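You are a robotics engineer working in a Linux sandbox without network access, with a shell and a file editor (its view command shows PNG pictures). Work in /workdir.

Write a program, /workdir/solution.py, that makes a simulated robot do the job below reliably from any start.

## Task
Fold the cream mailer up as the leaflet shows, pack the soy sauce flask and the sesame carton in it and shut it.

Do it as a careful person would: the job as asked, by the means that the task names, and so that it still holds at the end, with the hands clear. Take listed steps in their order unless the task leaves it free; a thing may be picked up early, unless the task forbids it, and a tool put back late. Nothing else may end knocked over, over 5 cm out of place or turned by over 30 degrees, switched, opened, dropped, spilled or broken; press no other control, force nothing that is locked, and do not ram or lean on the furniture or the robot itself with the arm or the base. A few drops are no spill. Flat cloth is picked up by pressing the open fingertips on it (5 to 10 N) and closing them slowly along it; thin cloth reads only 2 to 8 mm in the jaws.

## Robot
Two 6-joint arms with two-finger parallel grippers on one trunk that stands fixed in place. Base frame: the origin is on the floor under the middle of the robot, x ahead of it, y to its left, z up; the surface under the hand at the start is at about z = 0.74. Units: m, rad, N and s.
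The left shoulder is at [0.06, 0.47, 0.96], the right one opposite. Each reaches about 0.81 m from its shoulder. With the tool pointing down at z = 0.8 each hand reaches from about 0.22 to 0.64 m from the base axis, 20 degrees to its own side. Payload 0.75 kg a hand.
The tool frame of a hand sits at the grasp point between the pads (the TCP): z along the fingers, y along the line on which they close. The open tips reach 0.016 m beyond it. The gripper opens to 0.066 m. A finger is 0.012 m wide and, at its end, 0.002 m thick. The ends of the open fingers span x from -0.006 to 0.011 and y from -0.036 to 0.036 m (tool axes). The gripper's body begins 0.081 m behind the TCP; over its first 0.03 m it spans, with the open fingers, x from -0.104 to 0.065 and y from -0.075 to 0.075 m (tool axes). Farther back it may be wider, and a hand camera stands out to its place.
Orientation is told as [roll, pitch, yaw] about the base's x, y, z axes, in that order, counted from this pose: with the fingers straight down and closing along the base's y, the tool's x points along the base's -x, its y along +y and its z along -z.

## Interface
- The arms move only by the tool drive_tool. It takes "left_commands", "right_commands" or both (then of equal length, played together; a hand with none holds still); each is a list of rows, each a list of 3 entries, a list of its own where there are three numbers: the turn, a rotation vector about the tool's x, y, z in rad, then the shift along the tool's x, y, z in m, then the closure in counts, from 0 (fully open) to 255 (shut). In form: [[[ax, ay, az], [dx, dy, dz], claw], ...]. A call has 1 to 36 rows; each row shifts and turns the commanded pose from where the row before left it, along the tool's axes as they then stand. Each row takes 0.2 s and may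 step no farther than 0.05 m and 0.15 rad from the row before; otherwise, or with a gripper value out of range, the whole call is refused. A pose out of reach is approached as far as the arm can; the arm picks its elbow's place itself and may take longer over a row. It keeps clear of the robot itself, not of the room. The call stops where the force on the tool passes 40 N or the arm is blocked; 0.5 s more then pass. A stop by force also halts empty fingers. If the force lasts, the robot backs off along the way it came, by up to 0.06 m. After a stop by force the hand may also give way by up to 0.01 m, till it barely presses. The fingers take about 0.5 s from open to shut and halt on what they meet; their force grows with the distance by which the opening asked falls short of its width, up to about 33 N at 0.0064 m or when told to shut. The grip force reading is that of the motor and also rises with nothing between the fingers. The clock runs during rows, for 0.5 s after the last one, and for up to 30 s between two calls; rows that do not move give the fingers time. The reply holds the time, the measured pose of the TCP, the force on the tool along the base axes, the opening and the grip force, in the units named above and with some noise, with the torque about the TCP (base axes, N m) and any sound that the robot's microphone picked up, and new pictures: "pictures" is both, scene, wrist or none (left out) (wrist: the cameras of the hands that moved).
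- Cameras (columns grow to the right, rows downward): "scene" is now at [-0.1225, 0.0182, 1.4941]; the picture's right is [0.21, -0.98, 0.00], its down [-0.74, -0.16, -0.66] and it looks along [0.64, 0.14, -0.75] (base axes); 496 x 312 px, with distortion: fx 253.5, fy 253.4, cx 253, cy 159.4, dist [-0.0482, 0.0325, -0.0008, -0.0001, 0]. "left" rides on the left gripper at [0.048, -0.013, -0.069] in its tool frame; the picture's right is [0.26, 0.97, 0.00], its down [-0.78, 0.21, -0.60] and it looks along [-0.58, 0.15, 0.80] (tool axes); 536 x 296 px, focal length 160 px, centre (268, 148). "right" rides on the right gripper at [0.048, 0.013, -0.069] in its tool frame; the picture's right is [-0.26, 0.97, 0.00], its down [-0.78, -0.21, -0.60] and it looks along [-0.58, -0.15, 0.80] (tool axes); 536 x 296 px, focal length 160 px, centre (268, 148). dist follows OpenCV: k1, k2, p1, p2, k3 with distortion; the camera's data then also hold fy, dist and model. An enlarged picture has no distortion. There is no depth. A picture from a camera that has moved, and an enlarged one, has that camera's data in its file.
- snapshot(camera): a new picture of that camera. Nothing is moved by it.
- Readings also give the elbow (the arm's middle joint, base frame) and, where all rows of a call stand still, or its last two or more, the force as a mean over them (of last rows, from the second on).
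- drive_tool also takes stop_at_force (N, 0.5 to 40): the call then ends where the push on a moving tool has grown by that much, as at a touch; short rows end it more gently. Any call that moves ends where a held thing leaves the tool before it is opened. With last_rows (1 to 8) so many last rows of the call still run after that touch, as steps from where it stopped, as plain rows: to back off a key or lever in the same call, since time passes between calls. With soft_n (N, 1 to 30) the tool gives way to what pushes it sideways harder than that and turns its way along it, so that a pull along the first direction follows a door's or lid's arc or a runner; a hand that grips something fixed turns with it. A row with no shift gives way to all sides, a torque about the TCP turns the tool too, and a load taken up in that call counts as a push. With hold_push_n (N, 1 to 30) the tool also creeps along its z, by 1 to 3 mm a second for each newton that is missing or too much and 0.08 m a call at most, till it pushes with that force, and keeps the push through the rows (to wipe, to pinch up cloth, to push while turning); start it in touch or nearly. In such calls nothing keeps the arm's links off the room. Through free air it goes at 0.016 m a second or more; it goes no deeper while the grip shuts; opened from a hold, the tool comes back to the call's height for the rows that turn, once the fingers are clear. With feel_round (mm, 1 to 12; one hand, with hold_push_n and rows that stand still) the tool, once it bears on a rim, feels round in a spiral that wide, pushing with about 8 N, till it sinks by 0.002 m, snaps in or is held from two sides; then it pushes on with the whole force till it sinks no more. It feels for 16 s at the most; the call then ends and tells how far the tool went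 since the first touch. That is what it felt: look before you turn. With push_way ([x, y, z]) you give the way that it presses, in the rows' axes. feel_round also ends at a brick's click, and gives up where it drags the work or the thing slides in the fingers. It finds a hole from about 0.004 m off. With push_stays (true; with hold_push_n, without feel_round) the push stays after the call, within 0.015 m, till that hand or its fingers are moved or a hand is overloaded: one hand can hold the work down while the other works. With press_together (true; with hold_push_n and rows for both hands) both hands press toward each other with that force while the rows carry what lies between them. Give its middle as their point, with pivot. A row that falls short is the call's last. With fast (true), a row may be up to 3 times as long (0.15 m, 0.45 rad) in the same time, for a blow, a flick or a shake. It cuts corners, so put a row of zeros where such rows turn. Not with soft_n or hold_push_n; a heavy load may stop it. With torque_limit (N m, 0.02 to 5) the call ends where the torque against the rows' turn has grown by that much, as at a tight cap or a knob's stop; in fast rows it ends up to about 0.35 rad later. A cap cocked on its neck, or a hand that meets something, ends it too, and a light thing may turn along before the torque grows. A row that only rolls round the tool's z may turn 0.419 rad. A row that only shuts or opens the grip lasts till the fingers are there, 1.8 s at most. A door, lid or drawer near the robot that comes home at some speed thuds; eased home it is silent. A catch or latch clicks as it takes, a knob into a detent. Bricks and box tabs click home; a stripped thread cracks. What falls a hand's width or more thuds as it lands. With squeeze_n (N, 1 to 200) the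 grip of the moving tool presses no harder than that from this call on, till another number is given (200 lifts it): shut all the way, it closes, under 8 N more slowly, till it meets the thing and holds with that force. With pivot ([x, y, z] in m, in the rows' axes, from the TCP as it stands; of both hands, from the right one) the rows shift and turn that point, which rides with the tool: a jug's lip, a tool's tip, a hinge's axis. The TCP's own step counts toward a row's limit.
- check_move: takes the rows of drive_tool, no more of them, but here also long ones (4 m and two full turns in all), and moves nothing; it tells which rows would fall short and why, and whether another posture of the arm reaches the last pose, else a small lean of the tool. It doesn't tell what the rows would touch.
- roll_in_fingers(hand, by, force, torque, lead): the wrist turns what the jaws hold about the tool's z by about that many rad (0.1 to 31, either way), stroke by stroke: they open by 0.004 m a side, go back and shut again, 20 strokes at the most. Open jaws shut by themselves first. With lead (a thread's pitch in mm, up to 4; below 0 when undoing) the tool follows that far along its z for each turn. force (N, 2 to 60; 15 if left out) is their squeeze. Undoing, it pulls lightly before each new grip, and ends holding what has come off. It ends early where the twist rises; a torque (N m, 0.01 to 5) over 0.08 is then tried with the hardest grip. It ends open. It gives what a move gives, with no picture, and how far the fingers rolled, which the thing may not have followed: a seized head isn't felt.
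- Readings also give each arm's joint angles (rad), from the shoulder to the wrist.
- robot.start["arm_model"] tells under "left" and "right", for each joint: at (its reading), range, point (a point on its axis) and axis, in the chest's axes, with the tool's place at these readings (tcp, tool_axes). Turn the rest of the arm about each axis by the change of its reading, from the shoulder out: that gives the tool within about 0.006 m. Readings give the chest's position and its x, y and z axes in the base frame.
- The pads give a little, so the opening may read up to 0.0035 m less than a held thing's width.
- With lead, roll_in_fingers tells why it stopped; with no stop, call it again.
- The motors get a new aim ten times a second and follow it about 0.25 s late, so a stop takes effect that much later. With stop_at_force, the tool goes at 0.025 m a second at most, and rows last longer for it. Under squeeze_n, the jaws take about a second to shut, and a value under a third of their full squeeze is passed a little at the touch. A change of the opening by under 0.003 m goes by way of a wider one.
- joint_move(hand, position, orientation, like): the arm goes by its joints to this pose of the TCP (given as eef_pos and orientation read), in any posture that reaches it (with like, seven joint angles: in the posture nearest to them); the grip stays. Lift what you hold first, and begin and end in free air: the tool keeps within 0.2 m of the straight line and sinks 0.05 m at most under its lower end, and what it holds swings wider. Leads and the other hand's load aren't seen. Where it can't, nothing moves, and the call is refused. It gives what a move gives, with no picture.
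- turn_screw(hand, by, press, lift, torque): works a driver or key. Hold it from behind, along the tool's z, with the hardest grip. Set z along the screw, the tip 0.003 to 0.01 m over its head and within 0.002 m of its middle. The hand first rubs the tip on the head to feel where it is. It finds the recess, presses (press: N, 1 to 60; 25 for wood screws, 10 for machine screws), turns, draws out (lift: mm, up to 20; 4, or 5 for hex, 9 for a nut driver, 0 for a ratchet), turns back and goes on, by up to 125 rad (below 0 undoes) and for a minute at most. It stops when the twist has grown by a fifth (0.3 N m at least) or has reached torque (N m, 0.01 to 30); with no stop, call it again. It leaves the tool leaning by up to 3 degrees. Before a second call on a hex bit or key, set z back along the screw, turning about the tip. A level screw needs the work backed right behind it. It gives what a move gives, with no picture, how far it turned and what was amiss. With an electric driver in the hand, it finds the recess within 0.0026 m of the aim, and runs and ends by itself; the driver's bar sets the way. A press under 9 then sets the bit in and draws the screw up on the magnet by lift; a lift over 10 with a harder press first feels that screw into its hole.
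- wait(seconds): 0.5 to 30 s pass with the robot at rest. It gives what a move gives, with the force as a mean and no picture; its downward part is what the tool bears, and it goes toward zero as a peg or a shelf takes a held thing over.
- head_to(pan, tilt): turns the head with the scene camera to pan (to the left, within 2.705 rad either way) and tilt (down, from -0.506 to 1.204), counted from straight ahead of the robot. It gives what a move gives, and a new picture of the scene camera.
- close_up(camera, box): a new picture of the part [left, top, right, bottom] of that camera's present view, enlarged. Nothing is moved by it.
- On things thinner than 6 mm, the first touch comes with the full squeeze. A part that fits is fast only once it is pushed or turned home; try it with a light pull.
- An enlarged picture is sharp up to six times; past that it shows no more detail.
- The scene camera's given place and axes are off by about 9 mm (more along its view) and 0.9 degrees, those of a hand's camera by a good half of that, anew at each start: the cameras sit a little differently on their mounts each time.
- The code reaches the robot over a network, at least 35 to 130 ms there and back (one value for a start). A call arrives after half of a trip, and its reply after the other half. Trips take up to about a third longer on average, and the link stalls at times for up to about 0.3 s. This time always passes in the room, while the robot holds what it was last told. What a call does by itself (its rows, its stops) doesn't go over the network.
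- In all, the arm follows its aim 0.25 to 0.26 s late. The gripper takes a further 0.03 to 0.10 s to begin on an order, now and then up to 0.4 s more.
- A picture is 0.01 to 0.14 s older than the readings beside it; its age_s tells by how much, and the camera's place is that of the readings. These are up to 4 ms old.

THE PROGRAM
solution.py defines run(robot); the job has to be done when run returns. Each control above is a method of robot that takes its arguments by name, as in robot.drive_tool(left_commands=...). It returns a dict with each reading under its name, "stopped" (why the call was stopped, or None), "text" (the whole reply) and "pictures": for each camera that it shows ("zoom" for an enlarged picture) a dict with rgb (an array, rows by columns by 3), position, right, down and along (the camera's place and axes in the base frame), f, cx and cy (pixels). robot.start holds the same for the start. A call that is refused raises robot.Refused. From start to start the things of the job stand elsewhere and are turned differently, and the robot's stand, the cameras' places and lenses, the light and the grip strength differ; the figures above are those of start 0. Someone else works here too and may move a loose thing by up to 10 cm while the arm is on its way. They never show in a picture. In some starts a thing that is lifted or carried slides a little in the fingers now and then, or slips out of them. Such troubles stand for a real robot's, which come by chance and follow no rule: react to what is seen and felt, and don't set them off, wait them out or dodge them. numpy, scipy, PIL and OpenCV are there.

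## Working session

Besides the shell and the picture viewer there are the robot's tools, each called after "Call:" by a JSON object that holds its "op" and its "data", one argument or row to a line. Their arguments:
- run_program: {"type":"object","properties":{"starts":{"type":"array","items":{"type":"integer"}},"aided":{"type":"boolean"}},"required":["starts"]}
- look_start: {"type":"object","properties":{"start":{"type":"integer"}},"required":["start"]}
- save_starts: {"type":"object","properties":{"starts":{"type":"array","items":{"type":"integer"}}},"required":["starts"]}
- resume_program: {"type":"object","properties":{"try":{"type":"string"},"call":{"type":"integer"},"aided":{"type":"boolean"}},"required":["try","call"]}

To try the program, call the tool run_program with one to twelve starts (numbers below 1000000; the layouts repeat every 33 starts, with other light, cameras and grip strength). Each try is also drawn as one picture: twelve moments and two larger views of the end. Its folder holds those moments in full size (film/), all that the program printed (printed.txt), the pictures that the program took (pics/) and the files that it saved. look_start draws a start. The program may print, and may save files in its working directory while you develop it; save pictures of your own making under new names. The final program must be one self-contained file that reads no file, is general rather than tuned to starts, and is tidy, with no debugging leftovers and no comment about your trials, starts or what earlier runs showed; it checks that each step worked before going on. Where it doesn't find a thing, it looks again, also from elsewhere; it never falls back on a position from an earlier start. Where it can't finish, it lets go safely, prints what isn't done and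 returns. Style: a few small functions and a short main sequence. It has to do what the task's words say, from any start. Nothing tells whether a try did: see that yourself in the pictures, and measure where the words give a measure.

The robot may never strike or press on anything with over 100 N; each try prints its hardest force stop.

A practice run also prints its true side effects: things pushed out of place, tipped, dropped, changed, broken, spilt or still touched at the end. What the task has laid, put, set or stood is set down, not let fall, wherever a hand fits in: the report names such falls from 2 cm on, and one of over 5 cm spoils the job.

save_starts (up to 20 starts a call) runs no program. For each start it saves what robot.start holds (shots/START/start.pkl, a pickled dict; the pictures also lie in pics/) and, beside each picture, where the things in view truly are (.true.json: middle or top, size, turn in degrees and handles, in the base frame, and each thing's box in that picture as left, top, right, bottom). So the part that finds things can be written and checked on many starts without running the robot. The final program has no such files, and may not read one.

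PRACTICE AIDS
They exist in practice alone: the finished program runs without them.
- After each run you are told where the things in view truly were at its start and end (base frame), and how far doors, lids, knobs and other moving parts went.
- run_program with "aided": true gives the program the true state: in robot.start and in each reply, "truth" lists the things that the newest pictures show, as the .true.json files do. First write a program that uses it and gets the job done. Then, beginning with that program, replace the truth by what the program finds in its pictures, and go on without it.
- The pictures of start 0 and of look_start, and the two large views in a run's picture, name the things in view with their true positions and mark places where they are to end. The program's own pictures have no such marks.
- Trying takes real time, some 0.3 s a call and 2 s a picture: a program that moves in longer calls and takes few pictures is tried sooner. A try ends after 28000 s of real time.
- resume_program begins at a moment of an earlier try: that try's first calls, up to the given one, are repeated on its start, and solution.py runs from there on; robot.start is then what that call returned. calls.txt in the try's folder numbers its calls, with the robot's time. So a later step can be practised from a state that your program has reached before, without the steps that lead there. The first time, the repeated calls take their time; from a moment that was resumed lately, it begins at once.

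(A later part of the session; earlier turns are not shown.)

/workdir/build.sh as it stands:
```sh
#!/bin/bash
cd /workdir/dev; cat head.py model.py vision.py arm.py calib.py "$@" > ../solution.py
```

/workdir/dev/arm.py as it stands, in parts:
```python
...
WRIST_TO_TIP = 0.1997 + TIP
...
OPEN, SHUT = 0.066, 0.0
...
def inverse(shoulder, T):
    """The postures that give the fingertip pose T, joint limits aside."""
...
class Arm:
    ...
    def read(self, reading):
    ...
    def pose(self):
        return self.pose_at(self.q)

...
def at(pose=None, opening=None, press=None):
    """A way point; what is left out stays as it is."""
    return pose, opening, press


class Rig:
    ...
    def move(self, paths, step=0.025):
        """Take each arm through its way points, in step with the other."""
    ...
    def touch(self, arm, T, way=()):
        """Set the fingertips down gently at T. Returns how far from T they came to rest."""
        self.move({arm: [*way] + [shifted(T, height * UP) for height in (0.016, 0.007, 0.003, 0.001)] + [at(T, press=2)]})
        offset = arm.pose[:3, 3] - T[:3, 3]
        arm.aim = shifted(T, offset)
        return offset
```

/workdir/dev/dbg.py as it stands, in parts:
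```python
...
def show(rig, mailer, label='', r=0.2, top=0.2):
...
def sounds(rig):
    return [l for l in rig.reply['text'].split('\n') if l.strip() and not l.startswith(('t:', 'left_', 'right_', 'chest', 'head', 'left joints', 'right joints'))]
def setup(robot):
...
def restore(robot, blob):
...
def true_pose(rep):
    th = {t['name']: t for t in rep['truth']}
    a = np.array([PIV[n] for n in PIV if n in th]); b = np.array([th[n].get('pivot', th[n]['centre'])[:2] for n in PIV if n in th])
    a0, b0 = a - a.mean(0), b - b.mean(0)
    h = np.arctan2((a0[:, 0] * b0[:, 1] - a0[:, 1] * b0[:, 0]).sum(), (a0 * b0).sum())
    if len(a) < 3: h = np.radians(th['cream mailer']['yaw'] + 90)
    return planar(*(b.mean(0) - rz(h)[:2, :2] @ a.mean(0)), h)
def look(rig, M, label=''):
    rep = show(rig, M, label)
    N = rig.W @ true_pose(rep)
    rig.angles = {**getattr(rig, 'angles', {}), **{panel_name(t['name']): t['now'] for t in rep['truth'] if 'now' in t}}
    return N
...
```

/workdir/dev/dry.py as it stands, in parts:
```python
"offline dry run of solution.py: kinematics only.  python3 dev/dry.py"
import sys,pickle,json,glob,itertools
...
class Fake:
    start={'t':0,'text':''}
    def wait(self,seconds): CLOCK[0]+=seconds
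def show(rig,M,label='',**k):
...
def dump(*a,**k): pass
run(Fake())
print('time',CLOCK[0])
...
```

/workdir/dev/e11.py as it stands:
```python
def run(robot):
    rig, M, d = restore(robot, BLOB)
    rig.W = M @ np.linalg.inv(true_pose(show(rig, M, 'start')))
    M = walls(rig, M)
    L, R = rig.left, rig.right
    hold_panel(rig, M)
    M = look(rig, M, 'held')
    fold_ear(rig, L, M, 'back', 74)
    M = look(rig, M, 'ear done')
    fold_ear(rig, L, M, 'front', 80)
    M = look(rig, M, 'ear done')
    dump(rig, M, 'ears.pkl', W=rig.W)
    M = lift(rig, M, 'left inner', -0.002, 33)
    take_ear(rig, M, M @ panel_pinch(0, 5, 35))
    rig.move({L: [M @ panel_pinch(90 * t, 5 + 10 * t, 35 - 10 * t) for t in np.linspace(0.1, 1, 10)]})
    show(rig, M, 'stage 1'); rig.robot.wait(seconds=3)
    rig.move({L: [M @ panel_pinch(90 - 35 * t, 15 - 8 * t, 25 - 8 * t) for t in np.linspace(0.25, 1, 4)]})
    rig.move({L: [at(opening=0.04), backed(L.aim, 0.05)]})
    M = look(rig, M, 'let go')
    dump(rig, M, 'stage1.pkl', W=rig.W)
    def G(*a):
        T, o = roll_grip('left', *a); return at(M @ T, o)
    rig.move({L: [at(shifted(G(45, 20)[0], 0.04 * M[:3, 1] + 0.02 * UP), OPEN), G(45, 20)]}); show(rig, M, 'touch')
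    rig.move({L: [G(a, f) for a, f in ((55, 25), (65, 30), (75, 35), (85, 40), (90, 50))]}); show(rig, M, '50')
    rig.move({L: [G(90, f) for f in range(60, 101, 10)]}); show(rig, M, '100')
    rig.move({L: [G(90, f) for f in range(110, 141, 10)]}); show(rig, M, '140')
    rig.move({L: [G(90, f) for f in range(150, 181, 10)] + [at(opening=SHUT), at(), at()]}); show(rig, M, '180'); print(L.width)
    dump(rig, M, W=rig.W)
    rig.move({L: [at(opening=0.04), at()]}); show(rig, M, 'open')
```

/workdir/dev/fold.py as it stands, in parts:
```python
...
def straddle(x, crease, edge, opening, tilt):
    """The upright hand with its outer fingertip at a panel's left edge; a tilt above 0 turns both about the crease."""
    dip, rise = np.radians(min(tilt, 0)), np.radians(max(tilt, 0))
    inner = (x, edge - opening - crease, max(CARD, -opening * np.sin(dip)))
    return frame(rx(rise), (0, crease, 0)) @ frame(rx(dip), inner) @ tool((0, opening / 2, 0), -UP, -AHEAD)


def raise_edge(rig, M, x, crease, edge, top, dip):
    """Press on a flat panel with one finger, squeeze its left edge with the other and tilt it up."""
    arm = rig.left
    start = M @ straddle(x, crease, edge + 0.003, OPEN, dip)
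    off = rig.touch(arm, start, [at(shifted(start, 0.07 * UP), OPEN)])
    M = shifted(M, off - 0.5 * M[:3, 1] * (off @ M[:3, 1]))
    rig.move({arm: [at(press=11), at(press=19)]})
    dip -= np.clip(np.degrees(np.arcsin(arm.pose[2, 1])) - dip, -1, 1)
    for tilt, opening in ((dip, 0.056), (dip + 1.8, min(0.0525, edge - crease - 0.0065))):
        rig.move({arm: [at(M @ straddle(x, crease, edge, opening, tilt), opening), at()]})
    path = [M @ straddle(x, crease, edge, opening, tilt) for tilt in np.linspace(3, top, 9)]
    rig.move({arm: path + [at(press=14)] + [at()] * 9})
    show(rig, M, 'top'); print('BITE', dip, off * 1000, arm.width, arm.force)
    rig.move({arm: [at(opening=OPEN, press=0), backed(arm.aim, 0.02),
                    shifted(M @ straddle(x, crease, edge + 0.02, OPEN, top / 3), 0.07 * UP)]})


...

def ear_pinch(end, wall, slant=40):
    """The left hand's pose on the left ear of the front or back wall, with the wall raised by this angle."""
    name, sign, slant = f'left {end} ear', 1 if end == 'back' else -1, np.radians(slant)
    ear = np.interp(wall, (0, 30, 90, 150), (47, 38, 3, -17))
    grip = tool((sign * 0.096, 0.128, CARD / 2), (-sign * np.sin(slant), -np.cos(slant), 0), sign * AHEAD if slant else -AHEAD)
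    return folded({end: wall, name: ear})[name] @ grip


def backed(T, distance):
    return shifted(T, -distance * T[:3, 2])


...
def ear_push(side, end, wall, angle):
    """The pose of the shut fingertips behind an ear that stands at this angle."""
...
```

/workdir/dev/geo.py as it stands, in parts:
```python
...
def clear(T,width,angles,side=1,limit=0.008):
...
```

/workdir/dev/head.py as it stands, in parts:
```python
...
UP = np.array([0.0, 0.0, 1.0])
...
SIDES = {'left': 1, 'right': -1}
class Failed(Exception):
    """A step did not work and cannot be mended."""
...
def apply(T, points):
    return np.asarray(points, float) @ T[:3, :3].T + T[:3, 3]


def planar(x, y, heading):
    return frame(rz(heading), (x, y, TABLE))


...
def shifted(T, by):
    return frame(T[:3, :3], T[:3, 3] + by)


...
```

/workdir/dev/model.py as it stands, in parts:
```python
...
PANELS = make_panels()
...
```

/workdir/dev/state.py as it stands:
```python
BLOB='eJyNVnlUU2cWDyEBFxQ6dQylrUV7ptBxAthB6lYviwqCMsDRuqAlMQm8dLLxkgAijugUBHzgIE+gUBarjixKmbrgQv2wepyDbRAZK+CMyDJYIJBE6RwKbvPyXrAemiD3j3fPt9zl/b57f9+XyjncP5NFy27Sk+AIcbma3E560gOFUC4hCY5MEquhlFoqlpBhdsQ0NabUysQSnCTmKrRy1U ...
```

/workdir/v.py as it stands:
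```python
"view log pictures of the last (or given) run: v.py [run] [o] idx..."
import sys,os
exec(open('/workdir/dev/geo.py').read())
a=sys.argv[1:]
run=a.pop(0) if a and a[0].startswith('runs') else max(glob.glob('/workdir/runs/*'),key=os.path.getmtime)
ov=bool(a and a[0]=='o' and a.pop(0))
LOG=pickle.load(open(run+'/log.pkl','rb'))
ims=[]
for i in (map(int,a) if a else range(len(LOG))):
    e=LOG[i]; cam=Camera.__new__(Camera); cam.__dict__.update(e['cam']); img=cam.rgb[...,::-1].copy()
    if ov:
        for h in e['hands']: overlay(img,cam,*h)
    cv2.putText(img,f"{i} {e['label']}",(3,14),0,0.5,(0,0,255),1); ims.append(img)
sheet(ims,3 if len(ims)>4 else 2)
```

Call:
{"op": "resume_program", "data": {
  "try": "034_start1",
  "call": 100,
  "aided": true
}}

```text
start 1: the program ran to its end; ended at 212 s after 46 calls; force stops 0; side effects: mailer right inner is still touched; picture: runs/035_start1/film.png
truly, at the start (base frame, m): cream mailer middle [0.362, 0.128, 0.741], turned -91.0 degrees; soy sauce flask middle [0.405, -0.341, 0.759], turned 124.0 degrees; cream mailer inside top [0.366, 0.128, 0.743], turned -91.0 degrees; sesame carton middle [0.357, -0.268, 0.758], turned 117.0 degrees; cream mailer front wall middle [0.269, 0.129, 0.741], turned to 0.0 degrees (shut 90.0, open 0.0); cream mailer right outer wall middle [0.36, -0.004, 0.741], turned to -0.0 degrees (shut 90.0, open 0.0); cream mailer back wall middle [0.454, 0.127, 0.741], turned to -0.0 degrees (shut 90.0, open 0.0); cream mailer right front ear middle [0.269, 0.008, 0.741], turned to -0.0 degrees (shut 90.0, open 0.0); cream mailer right wall top middle [0.36, -0.041, 0.741], turned to 0.0 degrees (shut 90.0, open 0.0); cream mailer right back ear middle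 [0.452, 0.006, 0.741], turned to 0.0 degrees (shut 90.0, open 0.0); cream mailer left outer wall middle [0.363, 0.26, 0.741], turned to -0.0 degrees (shut 90.0, open 0.0); cream mailer left front ear middle [0.272, 0.25, 0.741], turned to -0.0 degrees (shut 90.0, open 0.0); yellow board middle [0.384, -0.304, 0.744], turned 121.0 degrees; cream mailer left back ear middle [0.454, 0.249, 0.741], turned to 0.0 degrees (shut 90.0, open 0.0); cream mailer right inner wall middle [0.36, -0.077, 0.741], turned to 0.0 degrees (shut 90.0, open 0.0); cream mailer left wall top middle [0.363, 0.297, 0.741], turned to 0.0 degrees (shut 90.0, open 0.0)
truly, at the end (base frame, m): cream mailer middle [0.406, 0.203, 0.742], turned -93.0 degrees; soy sauce flask middle [0.405, -0.341, 0.759], turned 124.0 degrees; cream mailer inside top [0.41, 0.203, 0.743], turned -93.0 degrees; sesame carton middle [0.357, -0.268, 0.758], turned 117.0 degrees; cream mailer right inner wall middle [0.396, -0.002, 0.741], turned to 0.5 degrees (shut 90.0, open 0.0); cream mailer right wall top middle [0.398, 0.034, 0.741], turned to -0.4 degrees (shut 90.0, open 0.0); cream mailer left inner wall middle [0.416, 0.408, 0.742], turned to 0.8 degrees (shut 90.0, open 0.0); cream mailer left wall top middle [0.415, 0.372, 0.742], turned to -0.9 degrees (shut 90.0, open 0.0); cream mailer right outer wall middle [0.4, 0.071, 0.742], turned to -0.0 degrees (shut 90.0, open 0.0); cream mailer left outer wall middle [0.413, 0.335, 0.742], turned to 0.1 degrees (shut 90.0, open 0.0); cream mailer right front ear middle [0.332, 0.085, 0.772], turned to -1.0 degrees (shut 90.0, open 0.0); cream mailer right back ear middle [0.47, 0.078, 0.772], turned to -0.9 degrees (shut 90.0, open 0.0); cream mailer left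 front ear middle [0.368, 0.304, 0.78], turned to 80.1 degrees (shut 90.0, open 0.0); cream mailer left back ear middle [0.456, 0.302, 0.78], turned to 76.2 degrees (shut 90.0, open 0.0); cream mailer left lid wing middle [0.511, 0.31, 0.86], turned to 0.3 degrees (shut 90.0, open 0.0); cream mailer right lid wing middle [0.499, 0.086, 0.86], turned to 0.3 degrees (shut 90.0, open 0.0)
truly, parts that move: cream mailer front wall turns from 90 (shut) to 0 (open) degrees: 0 at the start, -0.9 to 143.3 on the way, 73.4 at the end; cream mailer right outer wall turns from 90 (shut) to 0 (open) degrees: -0 at the start, -0.1 to 0.1 on the way, -0 at the end; cream mailer back wall turns from 90 (shut) to 0 (open) degrees: -0 at the start, -0 to 142.9 on the way, 71.4 at the end; cream mailer right front ear turns from 90 (shut) to 0 (open) degrees: -0 at the start, -14.5 to 0.4 on the way, -1 at the end; cream mailer right wall top turns from 90 (shut) to 0 (open) degrees: 0 at the start, -0.4 to 0 on the way, -0.4 at the end; cream mailer right back ear turns from 90 (shut) to 0 (open) degrees: 0 at the start, -14.4 to 0.6 on the way, -0.9 at the end; cream mailer left outer wall turns from 90 (shut) to 0 (open) degrees: -0 at the start, -0.1 to 2 on the way, 0.1 at the end; cream mailer left front ear turns from 90 (shut) to 0 (open) degrees: -0 at the start, -15.7 to 140.9 on the way, 80.1 at the end
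0 start |  @407,203,742 -3/0 Lfe=80 Lbe=76 front=73 | L [-28 164 104] R [  -1 -190    3] 4.19 times; it has an f, cx and cy of its own
   ## off [-3.0558  0.8985  0.6992] [-2.8  2.1  9.5]
   ## [ 5.5 -1.  17.7]
   ## -2.4 56.0 58.7 tilt -2.5 outer [ -5.1 236.7   1.1] inner z 3.7 [ 4.8 -1.7 17.6] [0.5, -0.4]
   ## -0.6 52.5 56.5 tilt -0.7 outer [ -5.4 236.7   2.9] inner z 3.6 [ 3.4 -1.4 17.1] [2.3, -0.5]
   ## 3 52.5 56.5 tilt 2.4 outer [ -5.2 236.8   6.6] inner z 4.2 [ 1.9 -0.3 18.8] [5.5, -0.6]
   ## 8 52.5 56.5 tilt 7.7 outer [ -4.  235.9  12.5] inner z 4.9 [ 1.1 -0.6 15.6] [10.1, 0.1]
   ## 14 52.5 56.6 tilt 13.3 outer [ -3.9 234.5  18.9] inner z 5.9 [ 1.1 -0.5 14.5] [14.7, 1.2]
1 off |  @406,203,742 -3/0 Lfe=80 Lbe=76 front=73 | L [ -4 202  44] R [  -2 -191    3]
   ## off [-3.8696  1.4699  0.9779] [-2.9 -0.1 10.2]
   ## [ 2.3 -0.3 15.4]
   ## -3.4 56.0 55.7 tilt -3.3 outer [ -6.  239.7   0.9] inner z 4.1 [ 3.8  0.7 17.8] [0.3, -0.3]
   ## -1.6 52.5 52.6 tilt -1.6 outer [ -6.9 238.9   2.1] inner z 3.6 [ 3.3  0.8 16.1] [0.4, -0.3]
   ## 3 52.5 52.5 tilt 2.7 outer [ -7.4 238.7   6. ] inner z 3.5 [ 1.6  0.1 14.4] [0.4, -0.3]
   ## 8 52.5 52.4 tilt 7.8 outer [ -7.8 238.1  11. ] inner z 3.8 [ 2.   0.7 12.3] [0.4, -0.3]
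   ## 14 52.5 52.3 tilt 13.9 outer [ -7.8 236.8  16.3] inner z 3.8 [ 1.1  1.  12.5] [0.4, -0.3]
2 off |  @406,203,742 -3/0 Lfe=80 Lbe=76 front=73 | L [ -5 200  44] R [  -1 -192    3]
   ## off [-3.4088  0.8731  0.625 ] [-5.2 -0.5 11.7]
   ## [ 0.9 -0.4 21.4]
   ## -2.4 56.0 59.1 tilt -2.6 outer [ -5.6 236.9   0.5] inner z 3.2 [ 1.7 -1.  20.8] [0.6, -0.6]
   ## -0.6 52.5 55.0 tilt -0.8 outer [ -6.3 236.9   2.6] inner z 3.3 [ 1.4 -0.7 22.8] [1.1, -1.0]
   ## 3 52.5 52.9 tilt 2.5 outer [ -6.7 234.4   5.9] inner z 3.6 [ 1.4 -2.  19.5] [1.1, -1.0]
   ## 8 52.5 52.6 tilt 7.4 outer [ -6.9 234.1  10.3] inner z 3.5 [ 1.8 -0.6 14. ] [1.0, -1.0]
   ## 14 52.5 52.5 tilt 13.4 outer [ -7.  232.7  16. ] inner z 3.9 [ 1.3 -1.  15.4] [1.0, -1.0]
3 off |  @406,203,742 -3/0 Lfe=80 Lbe=76 front=73 | L [ -3 201  44] R [  -1 -192    3]
```

```bash
cd /workdir && cat > dev/e10.py <<'E'
def run(robot):
    rig, M, d = restore(robot, BLOB)
    rig.W = d['W']
    L, R = rig.left, rig.right
    for a in rig.arms: a.read(robot.start)
    M = look(rig, M, 'start')
    crease, edge, name, x = 0.1722, 0.2362, 'left inner wall', 0.002
    def log(t):
        rep = robot.close_up(camera='scene', box=[100, 60, 400, 250]); P = rig.W @ true_pose(rep)
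        T = np.linalg.inv(P) @ L.pose
        print('   ##', t, round(L.width * 1000, 1), 'tilt %.1f' % np.degrees(np.arcsin(T[2, 1])), 'outer', (1000 * apply(T, (0, L.width / 2, 0))).round(1), 'inner z %.1f' % (1000 * apply(T, (0, -L.width / 2, 0))[2]), L.force, [u['now'] for u in rep['truth'] if u['name'].endswith((name, 'left wall top'))])
    for dip, o, press in ((-2.4, 0.056, 19), (-2.0, 0.056, 19), (-1.5, 0.056, 19), (-2.0, 0.056, 14), (-2.0, 0.058, 19), (-2.0, 0.054, 19), (-2.8, 0.056, 19), (-2.0, 0.056, 25)):
        print(dip, o, press)
        start = M @ straddle(x, crease, edge + 0.0025, OPEN, dip)
        off = rig.touch(L, start, [at(shifted(start, 0.03 * UP), OPEN)])
        N = shifted(M, off * (1, 0, 1))
        rig.move({L: [at(press=11), at(press=press)]}); log('pressed')
        rig.move({L: [at(N @ straddle(x, crease, edge, o + 0.003, dip), o), at()]}); log('closed')
        rig.move({L: [N @ straddle(x, crease, edge, o + 0.003, t) for t in (0, 3, 7, 12)]}); log('tilted')
        rig.move({L: [at(opening=OPEN, press=0), backed(L.aim, 0.02)]})
        M = rig.W @ true_pose(robot.close_up(camera='scene', box=[100, 60, 400, 250]))
E
./build.sh fold.py dbg.py state.py e10.py
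```

```text
(no output)
```

Call:
{"op": "resume_program", "data": {
  "try": "034_start1",
  "call": 100,
  "aided": true
}}

```text
start 1: the program ran to its end; ended at 244 s after 73 calls; force stops 0; side effects: mailer right inner is still touched; picture: runs/036_start1/film.png
truly, at the start (base frame, m): cream mailer middle [0.362, 0.128, 0.741], turned -91.0 degrees; soy sauce flask middle [0.405, -0.341, 0.759], turned 124.0 degrees; cream mailer inside top [0.366, 0.128, 0.743], turned -91.0 degrees; sesame carton middle [0.357, -0.268, 0.758], turned 117.0 degrees; cream mailer front wall middle [0.269, 0.129, 0.741], turned to 0.0 degrees (shut 90.0, open 0.0); cream mailer right outer wall middle [0.36, -0.004, 0.741], turned to -0.0 degrees (shut 90.0, open 0.0); cream mailer back wall middle [0.454, 0.127, 0.741], turned to -0.0 degrees (shut 90.0, open 0.0); cream mailer right front ear middle [0.269, 0.008, 0.741], turned to -0.0 degrees (shut 90.0, open 0.0); cream mailer right wall top middle [0.36, -0.041, 0.741], turned to 0.0 degrees (shut 90.0, open 0.0); cream mailer right back ear middle [0.452, 0.006, 0.741], turned to 0.0 degrees (shut 90.0, open 0.0); cream mailer left outer wall middle [0.363, 0.26, 0.741], turned to -0.0 degrees (shut 90.0, open 0.0); cream mailer left front ear middle [0.272, 0.25, 0.741], turned to -0.0 degrees (shut 90.0, open 0.0); yellow board middle [0.384, -0.304, 0.744], turned 121.0 degrees; cream mailer left back ear middle [0.454, 0.249, 0.741], turned to 0.0 degrees (shut 90.0, open 0.0); cream mailer right inner wall middle [0.36, -0.077, 0.741], turned to 0.0 degrees (shut 90.0, open 0.0); cream mailer left wall top middle [0.363, 0.297, 0.741], turned to 0.0 degrees (shut 90.0, open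 0.0)
truly, at the end (base frame, m): cream mailer middle [0.405, 0.204, 0.742], turned -93.0 degrees; soy sauce flask middle [0.405, -0.341, 0.759], turned 124.0 degrees; cream mailer inside top [0.409, 0.203, 0.743], turned -93.0 degrees; sesame carton middle [0.357, -0.268, 0.758], turned 117.0 degrees; cream mailer right inner wall middle [0.396, -0.001, 0.741], turned to 0.5 degrees (shut 90.0, open 0.0); cream mailer right wall top middle [0.398, 0.035, 0.741], turned to -0.5 degrees (shut 90.0, open 0.0); cream mailer left inner wall middle [0.414, 0.408, 0.742], turned to 0.5 degrees (shut 90.0, open 0.0); cream mailer left wall top middle [0.412, 0.372, 0.742], turned to -0.4 degrees (shut 90.0, open 0.0); cream mailer right outer wall middle [0.399, 0.072, 0.742], turned to -0.0 degrees (shut 90.0, open 0.0); cream mailer left outer wall middle [0.411, 0.335, 0.742], turned to 0.0 degrees (shut 90.0, open 0.0); cream mailer right front ear middle [0.331, 0.085, 0.772], turned to -1.0 degrees (shut 90.0, open 0.0); cream mailer right back ear middle [0.469, 0.079, 0.772], turned to -0.9 degrees (shut 90.0, open 0.0); cream mailer left back ear middle [0.454, 0.303, 0.78], turned to 76.1 degrees (shut 90.0, open 0.0); cream mailer left front ear middle [0.366, 0.305, 0.78], turned to 80.0 degrees (shut 90.0, open 0.0); cream mailer left lid wing middle [0.509, 0.311, 0.86], turned to 0.3 degrees (shut 90.0, open 0.0); cream mailer right lid wing middle [0.499, 0.087, 0.86], turned to 0.3 degrees (shut 90.0, open 0.0)
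truly, parts that move: cream mailer front wall turns from 90 (shut) to 0 (open) degrees: 0 at the start, 0 to 0 on the way, 0 at the end; cream mailer right outer wall turns from 90 (shut) to 0 (open) degrees: -0 at the start, -0 to -0 on the way, -0 at the end; cream mailer back wall turns from 90 (shut) to 0 (open) degrees: -0 at the start, -0 to -0 on the way, -0 at the end; cream mailer right front ear turns from 90 (shut) to 0 (open) degrees: -0 at the start, -1.1 to -0 on the way, -1 at the end; cream mailer right wall top turns from 90 (shut) to 0 (open) degrees: 0 at the start, -0.5 to 0 on the way, -0.5 at the end; cream mailer right back ear turns from 90 (shut) to 0 (open) degrees: 0 at the start, -0.9 to 0 on the way, -0.9 at the end; cream mailer left outer wall turns from 90 (shut) to 0 (open) degrees: -0 at the start, -0.1 to 0.3 on the way, 0 at the end; cream mailer left front ear turns from 90 (shut) to 0 (open) degrees: -0 at the start, -0 to 80.1 on the way, 80 at the end
/0 Lfe=80 Lbe=76 | L [-28 164 104] R [  -1 -190    3] 4.19 times; it has an f, cx and cy of its own
-2.4 0.056 19
   ## pressed 66.0 tilt -2.6 outer [ -2.4 240.2   0.6] inner z 3.6 [ 2.5 -0.8 15.8] [0.3, -0.2]
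   ## closed 59.4 tilt -2.5 outer [ -0.7 237.2   0.8] inner z 3.4 [ 5.3  0.2 15.8] [0.5, -0.5]
   ## tilted 58.9 tilt 11.5 outer [ -1.6 235.3  16.8] inner z 5.1 [ 0.7  0.1 16.2] [13.5, 0.6]
-2.0 0.056 19
   ## pressed 66.0 tilt -2.2 outer [ -0.9 238.9   1.1] inner z 3.7 [ 1.5 -0.5 16.3] [0.5, -0.4]
   ## closed 59.5 tilt -2.2 outer [ -0.8 236.9   1.3] inner z 3.7 [ 2.   0.  15.3] [1.1, -0.8]
   ## tilted 59.5 tilt 11.8 outer [ -1.2 235.1  16.8] inner z 4.7 [ 1.   0.5 14.4] [13.6, 0.9]
-1.5 0.056 19
   ## pressed 66.1 tilt -1.7 outer [  0.8 238.9   1.5] inner z 3.5 [ 2.5 -0.1 18. ] [0.5, -0.4]
   ## closed 60.0 tilt -1.7 outer [  0.4 236.9   1.8] inner z 3.6 [ 5.1 -0.2 15.9] [1.0, -0.8]
   ## tilted 56.1 tilt 11.4 outer [ -0.9 231.9  14.9] inner z 3.9 [ 1.9 -0.8 14.1] [0.8, -0.7]
-2.0 0.056 14
   ## pressed 65.6 tilt -2.2 outer [  0.4 238.7   1.1] inner z 3.6 [ 2.5 -1.1 17.2] [0.7, -0.6]
   ## closed 59.2 tilt -2.3 outer [ -0.  236.6   1.2] inner z 3.6 [ 3.3  0.  14.1] [1.0, -0.8]
   ## tilted 59.2 tilt 11.9 outer [ -0.1 235.1  17. ] inner z 4.8 [ 1.2  0.9 14.4] [13.6, 0.9]
-2.0 0.058 19
   ## pressed 65.9 tilt -2.3 outer [ -0.5 239.7   1. ] inner z 3.6 [ 0.7  0.  17.6] [0.5, -0.4]
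   ## closed 63.1 tilt -2.3 outer [  1.1 236.8   1.1] inner z 3.7 [ 2.8 -0.7 16.3] [0.7, -0.5]
   ## tilted 62.0 tilt 11.9 outer [  0.6 235.3  17. ] inner z 4.2 [ 3.5  0.1 15.2] [13.5, 0.9]
-2.0 0.054 19
   ## pressed 66.1 tilt -2.3 outer [ -1.  239.    0.8] inner z 3.4 [ 0.4  0.7 19.2] [0.6, -0.5]
   ## closed 59.0 tilt -2.2 outer [ -1.1 236.6   1.4] inner z 3.6 [ 1.  -0.9 19.3] [1.3, -0.9]
   ## tilted 58.8 tilt 11.7 outer [ -1.1 234.9  16.8] inner z 4.9 [ 1.   1.9 15.5] [13.6, 0.8]
-2.8 0.056 19
   ## pressed 65.9 tilt -2.8 outer [ -0.9 238.2   0.9] inner z 4.1 [ 3.9 -1.3 18.3] [0.3, -0.3]
   ## closed 56.9 tilt -2.9 outer [ -1.2 236.8   0.6] inner z 3.5 [ 2.4 -0.3 17.1] [0.4, -0.4]
   ## tilted 55.4 tilt 11.6 outer [ -2.7 234.3  14.9] inner z 3.8 [ 2.4  0.1 13.9] [0.5, -0.5]
-2.0 0.056 25
   ## pressed 66.0 tilt -2.3 outer [ -1.1 237.7   0.7] inner z 3.3 [ 2.3 -0.6 24.6] [0.5, -0.4]
   ## closed 61.0 tilt -2.3 outer [ -1.3 236.9   1.1] inner z 3.5 [ 3.2  0.2 22. ] [1.2, -0.9]
   ## tilted 61.0 tilt 11.7 outer [ -1.4 235.1  16.8] inner z 4.5 [ 1.8  0.3 18.3] [13.9, 0.5]
```

```bash
cd /workdir && python3 - <<'E'
s=open('dev/fold.py').read()
a=s.index('def raise_edge'); b=s.index('def ear_pinch(')
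s=s[:a]+'''def tip_heights(arm):
    return apply(arm.pose, [(0, -OPEN / 2, 0), (0, OPEN / 2, 0)])[:, 2]


def raise_edge(rig, M, x, crease, edge, top, change):
    """Press on a flat panel with one finger, squeeze its left edge with the other and tilt it up."""
    arm = rig.left
    start = M @ straddle(x, crease, edge + 0.003, OPEN, 0)
    off = rig.touch(arm, start, [at(shifted(start, 0.07 * UP), OPEN)])
    M = shifted(M, off - M[:3, 1] * (off @ M[:3, 1]))
    outside = edge + 0.003 + off @ M[:3, 1]
    rig.move({arm: [at(press=11), at(press=19)]})
    on_card = tip_heights(arm)[0]
    rig.move({arm: [M @ straddle(x, crease, outside, OPEN, -4.5)]})
    level = np.degrees((tip_heights(arm)[1] - on_card) / OPEN) + change
    dip = level
    for _ in range(2):
        rig.move({arm: [M @ straddle(x, crease, outside, OPEN, dip)]})
        miss = np.degrees(np.arcsin(arm.pose[2, 1])) - level
        print('   level %.2f dip %.2f miss %.2f' % (level, dip, miss))
        if abs(miss) < 0.15:
            break
        dip -= miss
    steps = [(dip, 0.055)] + [(dip + 2, 0.048)] * (edge - crease < 0.06)
    for tilt, opening in steps:
        rig.move({arm: [at(M @ straddle(x, crease, edge, opening + 0.003, tilt), opening), at()]})
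    path = [M @ straddle(x, crease, edge, opening + 0.003, tilt) for tilt in [0.5, *np.linspace(3, top, 9)]]
    rig.move({arm: path + [at(press=14)] + [at()] * 9})
    show(rig, M, 'top'); print('BITE', off * 1000, arm.width, arm.force)
    rig.move({arm: [at(opening=OPEN, press=0), backed(arm.aim, 0.02),
                    shifted(M @ straddle(x, crease, edge + 0.02, OPEN, top / 3), 0.07 * UP)]})


def lift(rig, M, panel, x, top):
    crease, edge = PANELS[panel][1][1], max(y for _, y in PANELS[panel][3])
    for change in (0, -0.25, 0.25, 0, -0.4, 0.4):
        raise_edge(rig, M, x, crease, edge, top, change)
        M = look(rig, M, 'raised')
        if rig.angles[panel] > 0.25 * top:
            return M
    raise Failed('an edge could not be raised')


'''+s[b:]
open('dev/fold.py','w').write(s)
s=open('dev/e11.py').read()
a=s.index("    M = lift(rig, M, 'left inner'")
open('dev/e12.py','w').write('''def run(robot):
    rig, M, d = restore(robot, BLOB)
    rig.W = d['W']
    L, R = rig.left, rig.right
    for a in rig.arms: a.read(robot.start)
    M = look(rig, M, 'start')
'''+s[a:].replace("-0.002, 33","0.002, 30"))
s=open('dev/dry.py').read()
s=s.replace("start={'t':0,'text':''}","start={'t':0,'text':''}\n    def close_up(self,**k): return None")
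s=s.replace("run(Fake())","Arm.read=lambda s,r:None\nrun(Fake())")
open('dev/dry.py','w').write(s)
s=open('dev/dbg.py').read()
s=s.replace("if l.strip() and not l.startswith(","if l.strip() and 'f, cx and cy' not in l and not l.startswith(")
open('dev/dbg.py','w').write(s)
E
cat dev/e12.py; ./build.sh fold.py dbg.py state.py e12.py && python3 dev/dry.py | grep '!!\|rror\|time' | head
```

```text
def run(robot):
    rig, M, d = restore(robot, BLOB)
    rig.W = d['W']
    L, R = rig.left, rig.right
    for a in rig.arms: a.read(robot.start)
    M = look(rig, M, 'start')
    M = lift(rig, M, 'left inner', 0.002, 30)
    take_ear(rig, M, M @ panel_pinch(0, 5, 35))
    rig.move({L: [M @ panel_pinch(90 * t, 5 + 10 * t, 35 - 10 * t) for t in np.linspace(0.1, 1, 10)]})
    show(rig, M, 'stage 1'); rig.robot.wait(seconds=3)
    rig.move({L: [M @ panel_pinch(90 - 35 * t, 15 - 8 * t, 25 - 8 * t) for t in np.linspace(0.25, 1, 4)]})
    rig.move({L: [at(opening=0.04), backed(L.aim, 0.05)]})
    M = look(rig, M, 'let go')
    dump(rig, M, 'stage1.pkl', W=rig.W)
    def G(*a):
        T, o = roll_grip('left', *a); return at(M @ T, o)
    rig.move({L: [at(shifted(G(45, 20)[0], 0.04 * M[:3, 1] + 0.02 * UP), OPEN), G(45, 20)]}); show(rig, M, 'touch')
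    rig.move({L: [G(a, f) for a, f in ((55, 25), (65, 30), (75, 35), (85, 40), (90, 50))]}); show(rig, M, '50')
    rig.move({L: [G(90, f) for f in range(60, 101, 10)]}); show(rig, M, '100')
    rig.move({L: [G(90, f) for f in range(110, 141, 10)]}); show(rig, M, '140')
    rig.move({L: [G(90, f) for f in range(150, 181, 10)] + [at(opening=SHUT), at(), at()]}); show(rig, M, '180'); print(L.width)
    dump(rig, M, W=rig.W)
    rig.move({L: [at(opening=0.04), at()]}); show(rig, M, 'open')
time 41.4
```

Call:
{"op": "resume_program", "data": {
  "try": "034_start1",
  "call": 100,
  "aided": true
}}

```text
start 1: the program crashed; ended at 249 s after 49 calls; force stops 1, the hardest at 63 N; side effects: mailer right inner is still touched; mailer left side is still touched; mailer left inner is still touched; picture: runs/037_start1/film.png
truly, at the start (base frame, m): cream mailer middle [0.362, 0.128, 0.741], turned -91.0 degrees; soy sauce flask middle [0.405, -0.341, 0.759], turned 124.0 degrees; cream mailer inside top [0.366, 0.128, 0.743], turned -91.0 degrees; sesame carton middle [0.357, -0.268, 0.758], turned 117.0 degrees; cream mailer front wall middle [0.269, 0.129, 0.741], turned to 0.0 degrees (shut 90.0, open 0.0); cream mailer right outer wall middle [0.36, -0.004, 0.741], turned to -0.0 degrees (shut 90.0, open 0.0); cream mailer back wall middle [0.454, 0.127, 0.741], turned to -0.0 degrees (shut 90.0, open 0.0); cream mailer right front ear middle [0.269, 0.008, 0.741], turned to -0.0 degrees (shut 90.0, open 0.0); cream mailer right wall top middle [0.36, -0.041, 0.741], turned to 0.0 degrees (shut 90.0, open 0.0); cream mailer right back ear middle [0.452, 0.006, 0.741], turned to 0.0 degrees (shut 90.0, open 0.0); cream mailer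 left outer wall middle [0.363, 0.26, 0.741], turned to -0.0 degrees (shut 90.0, open 0.0); cream mailer left front ear middle [0.272, 0.25, 0.741], turned to -0.0 degrees (shut 90.0, open 0.0); yellow board middle [0.384, -0.304, 0.744], turned 121.0 degrees; cream mailer left back ear middle [0.454, 0.249, 0.741], turned to 0.0 degrees (shut 90.0, open 0.0); cream mailer right inner wall middle [0.36, -0.077, 0.741], turned to 0.0 degrees (shut 90.0, open 0.0); cream mailer left wall top middle [0.363, 0.297, 0.741], turned to 0.0 degrees (shut 90.0, open 0.0)
truly, at the end (base frame, m): cream mailer middle [0.409, 0.203, 0.741], turned -94.0 degrees; soy sauce flask middle [0.405, -0.341, 0.759], turned 124.0 degrees; cream mailer inside top [0.413, 0.203, 0.743], turned -94.0 degrees; sesame carton middle [0.357, -0.268, 0.758], turned 117.0 degrees; cream mailer right inner wall middle [0.397, -0.002, 0.741], turned to 0.2 degrees (shut 90.0, open 0.0); cream mailer left wall top middle [0.415, 0.296, 0.812], turned to 13.0 degrees (shut 90.0, open 0.0); cream mailer right wall top middle [0.399, 0.034, 0.741], turned to -0.2 degrees (shut 90.0, open 0.0); cream mailer left inner wall middle [0.413, 0.268, 0.796], turned to 109.1 degrees (shut 90.0, open 0.0); cream mailer left front ear middle [0.37, 0.296, 0.78], turned to 99.4 degrees (shut 90.0, open 0.0); cream mailer left outer wall middle [0.415, 0.299, 0.775], turned to 93.4 degrees (shut 90.0, open 0.0); cream mailer right outer wall middle [0.401, 0.071, 0.742], turned to 0.0 degrees (shut 90.0, open 0.0); cream mailer left back ear middle [0.463, 0.291, 0.781], turned to 97.9 degrees (shut 90.0, open 0.0); cream mailer right front ear middle [0.332, 0.086, 0.772], turned to -1.0 degrees (shut 90.0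, open 0.0); cream mailer right back ear middle [0.474, 0.077, 0.771], turned to -0.9 degrees (shut 90.0, open 0.0); cream mailer front wall middle [0.339, 0.207, 0.773], turned to 70.6 degrees (shut 90.0, open 0.0); cream mailer back wall middle [0.481, 0.198, 0.772], turned to 66.3 degrees (shut 90.0, open 0.0)
truly, parts that move: cream mailer front wall turns from 90 (shut) to 0 (open) degrees: 0 at the start, 0 to 73.5 on the way, 70.6 at the end; cream mailer right outer wall turns from 90 (shut) to 0 (open) degrees: -0 at the start, -0 to 0.8 on the way, 0 at the end; cream mailer back wall turns from 90 (shut) to 0 (open) degrees: -0 at the start, -0 to 66.6 on the way, 66.3 at the end; cream mailer right front ear turns from 90 (shut) to 0 (open) degrees: -0 at the start, -1.1 to -0 on the way, -1 at the end; cream mailer right wall top turns from 90 (shut) to 0 (open) degrees: 0 at the start, -0.5 to 0 on the way, -0.2 at the end; cream mailer right back ear turns from 90 (shut) to 0 (open) degrees: 0 at the start, -0.9 to 0 on the way, -0.9 at the end; cream mailer left outer wall turns from 90 (shut) to 0 (open) degrees: -0 at the start, -1.1 to 96.3 on the way, 93.4 at the end; cream mailer left front ear turns from 90 (shut) to 0 (open) degrees: -0 at the start, -0 to 110.4 on the way, 99.4 at the end
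7.7]
2 raised |  @406,203,742 -3/0 Lfe=80 Lbe=76 | L [ -3 222  83] R [  -2 -192    3]
   level -2.81 dip -2.81 miss 0.18
   level -2.81 dip -2.99 miss 0.18
3 top |  @406,203,742 -3/0 Lfe=80 Lbe=76 | L [  0 204  17] R [   1 -191    2]
BITE [-2.4976 -0.3056  0.775 ] 0.0534 [0.4 1.7 7.9]
4 raised |  @406,203,742 -3/0 Lfe=80 Lbe=76 | L [ -2 222  84] R [  -1 -191    3]
   level -2.31 dip -2.31 miss -0.18
   level -2.31 dip -2.12 miss 0.26
5 top |  @406,203,742 -3/0 Linner=33 Lfe=80 Lbe=76 | L [  1 202  20] R [   1 -191    2]
BITE [-2.1054 -0.38    0.6946] 0.059 [-2.5  0.2 17.3]
6 raised |  @406,203,742 -3/0 Linner=10 Lfe=80 Lbe=76 | L [ -2 223  83] R [  -1 -191    3]
7 around |  @406,203,742 -3/0 Linner=14 Lfe=80 Lbe=76 | L [-22 201  26] R [  -1 -192    3]
0.0497
8 pinched |  @406,204,742 -3/0 Linner=28 Ltop=9 Lfe=80 Lbe=76 | L [-23 197  27] R [  -1 -191    3]
0.0019
9 stage 1 |  @406,204,743 -3/1 Linner=28 Ltop=10 Lfe=93 Louter=91 Lbe=93 front=73 back=66 | L [-22  75 103] R [  -1 -191    3]
10 let go |  @406,204,742 -3/0 Linner=15 Lfe=80 Louter=48 Lbe=76 | L [-30 156 149] R [  -2 -191    3]
STATE stage1.pkl t 239.0
11 touch |  @406,204,742 -3/0 Linner=15 Louter=48 Lfe=80 Lbe=76 | L [-29 180  57] R [  -2 -192    3]
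12 50 |  @406,204,742 -3/0 Ltop=12 Lfe=108 Linner=28 Louter=95 Lbe=102 front=74 | L [-27  86  69] R [  -2 -192    3]
13 100 |  @406,204,742 -3/0 Ltop=48 Lfe=108 Louter=95 Linner=41 Lbe=108 front=73 back=66 | L [-24  78  55] R [  -2 -192    3]
14 140 |  @406,204,741 -3/0 Ltop=25 Linner=88 Lfe=110 Louter=96 Lbe=106 front=72 back=66 | L [-17  79  56] R [  -2 -192    3]
Traceback (most recent call last):
  File "solution.py", line 761, in run
    rig.move({L: [G(90, f) for f in range(150, 181, 10)] + [at(opening=SHUT), at(), at()]}); show(rig, M, '180'); print(L.width)
    ~~~~~~~~^^^^^^^^^^^^^^^^^^^^^^^^^^^^^^^^^^^^^^^^^^^^^^^^^^^^^^^^^^^^^^^^^^^^^^^^^^^^^^^
  File "solution.py", line 434, in move
    self.play(rows)
    ~~~~~~~~~^^^^^^
  File "solution.py", line 419, in play
    raise Failed('a move was stopped: ' + str(self.reply['stopped']))
<run_path>.Failed: a move was stopped: stopped in row 3 (left hand): the force on the tool passed its limit at 63 N (the readings are from after the stop); the commanded pose is now the measured one
```

```bash
cd /workdir && head -12 runs/037_start1/printed.txt; python3 v.py 9 11 12 13 14; grep -n ' 23[89]\.\| 240\.' runs/037_start1/calls.txt
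```

```text
0 start |  @407,203,742 -3/0 Lfe=80 Lbe=76 | L [-28 164 104] R [  -1 -190    3]
   level -2.27 dip -2.27 miss -0.05
1 top |  @406,203,742 -3/0 Lfe=80 Lbe=76 | L [ -1 202  17] R [   1 -191    2]
BITE [-3.1498  1.7677  0.595 ] 0.0541 [-0.7  1.3  7.7]
2 raised |  @406,203,742 -3/0 Lfe=80 Lbe=76 | L [ -3 222  83] R [  -2 -192    3]
   level -2.81 dip -2.81 miss 0.18
   level -2.81 dip -2.99 miss 0.18
3 top |  @406,203,742 -3/0 Lfe=80 Lbe=76 | L [  0 204  17] R [   1 -191    2]
BITE [-2.4976 -0.3056  0.775 ] 0.0534 [0.4 1.7 7.9]
4 raised |  @406,203,742 -3/0 Lfe=80 Lbe=76 | L [ -2 222  84] R [  -1 -191    3]
   level -2.31 dip -2.31 miss -0.18
   level -2.31 dip -2.12 miss 0.26
139:139 239.0 s drive_tool
140:140 239.1 s close_up
```

View /tmp/a.png

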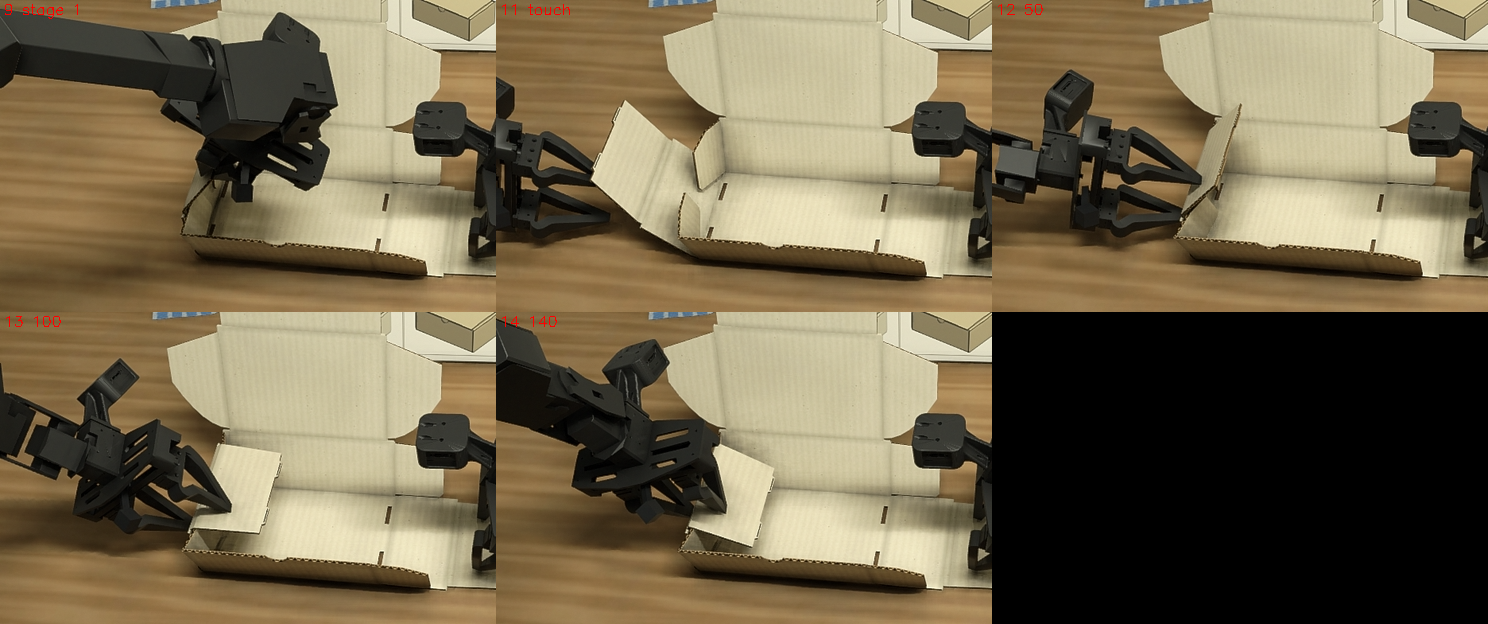

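```bash
cd /workdir
cat dev/lib.py; cat > /tmp/g1.py <<'E'
exec(open('/workdir/dev/geo.py').read())
exec(open('/workdir/dev/fold.py').read())
sh=np.array([0.06,-0.47,0.96])
def reach(T,side):
    s=np.array([0.06,0.47*side,0.96]); w=T[:3,3]-T[:3,2]*WRIST_TO_TIP
    qs=[q for q in inverse(s,T) if q[4]>0]
    return round(np.linalg.norm(w-s),3), (np.degrees(qs[0]).round().astype(int) if qs else None)
M=planar(0.405,0.2,np.radians(-3))
for side,wall in (('right',80),('left',90)):
  for end in ('back','front'):
    for a in (-28,0,40,90,140):
        T=ear_push(side,end,wall,a)
        ang={'back':wall,'front':wall,f'{side} {end} ear':max(a,0)}
        if end=='front': ang[f'{side} back ear']=76
        c=clear(T,0,ang,SIDES[side],0.005)
        print(side,end,a,reach(M@T,SIDES[side]),c)
E
python3 /tmp/g1.py
```

```text
import sys,pickle,json,glob
exec(''.join(open('/workdir/dev/'+f+'.py').read() for f in('head','model','vision','arm','calib')))
np.set_printoptions(precision=4,suppress=True,linewidth=200)
right back -28 (np.float64(0.58), array([39, 69, 45, 61, 51,  4])) {}
right back 0 (np.float64(0.56), array([40, 63, 56, 65, 48, -2])) {'f+/right back ear': -5, 'f-/right back ear': -4}
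right back 40 (np.float64(0.53), array([ 44,  57,  69,  74,  37, -11])) {'f+/right back ear': 0, 'f-/right back ear': 0}
right back 90 (np.float64(0.526), array([ 50,  56,  71,  79,  25, -12])) {'f+/right back ear': 2, 'f-/right back ear': 2}
right back 140 (np.float64(0.545), array([53, 60, 63, 68, 16,  2])) {'f+/right back ear': 0, 'f-/right back ear': 1, 'd405/right wing': -2}
right front -28 (np.float64(0.43), array([  67,   44,  101, -168,   18, -114])) {}
right front 0 (np.float64(0.432), array([  64,   44,  100, -175,   17, -109])) {'f+/right front ear': -2, 'f-/right front ear': -2}
right front 40 (np.float64(0.452), array([ 59,  45,  95, 151,  15, -79])) {'f+/right front ear': 0, 'f-/right front ear': 0}
right front 90 (np.float64(0.489), array([ 56,  50,  83, 108,  15, -37])) {'f+/right front ear': 2, 'f-/right front ear': 2}
right front 140 (np.float64(0.52), array([ 57,  55,  73,  85,  20, -13])) {'f+/right front ear': -1, 'f-/right front ear': -1}
left back -28 (np.float64(0.481), array([  3,  49,  86, -53,  74,  40])) {}
left back 0 (np.float64(0.461), array([  4,  47,  92, -53,  73,  43])) {'f+/left back ear': -3, 'f-/left back ear': -3}
left back 40 (np.float64(0.412), array([  4,  41, 106, -60,  65,  52])) {'f+/left back ear': 0, 'f-/left back ear': 0}
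left back 90 (np.float64(0.368), array([  0,  37, 116, -74,  56,  61])) {'f+/left back ear': 3, 'f-/left back ear': 3}
left back 140 (np.float64(0.351), array([ -6,  36, 120, -88,  50,  69])) {'f+/left back ear': 1, 'f-/left back ear': 0, 'd405/left wing': 0}
left front -28 (np.float64(0.214), array([   8,   29,  150, -103,   53,  104])) {}
left front 0 (np.float64(0.235), array([   8,   29,  146, -100,   52,   99])) {'f+/left front ear': -1, 'f-/left front ear': -1}
left front 40 (np.float64(0.276), array([  6,  31, 137, -91,  52,  86])) {'f+/left front ear': 1, 'f-/left front ear': 1}
left front 90 (np.float64(0.309), array([  0,  32, 130, -85,  52,  75])) {'f+/left front ear': 2, 'f-/left front ear': 2}
left front 140 (np.float64(0.32), array([ -5,  33, 127, -82,  53,  69])) {'f+/left front ear': 0, 'f-/left front ear': -1, 'd405/left wing': 0}
```

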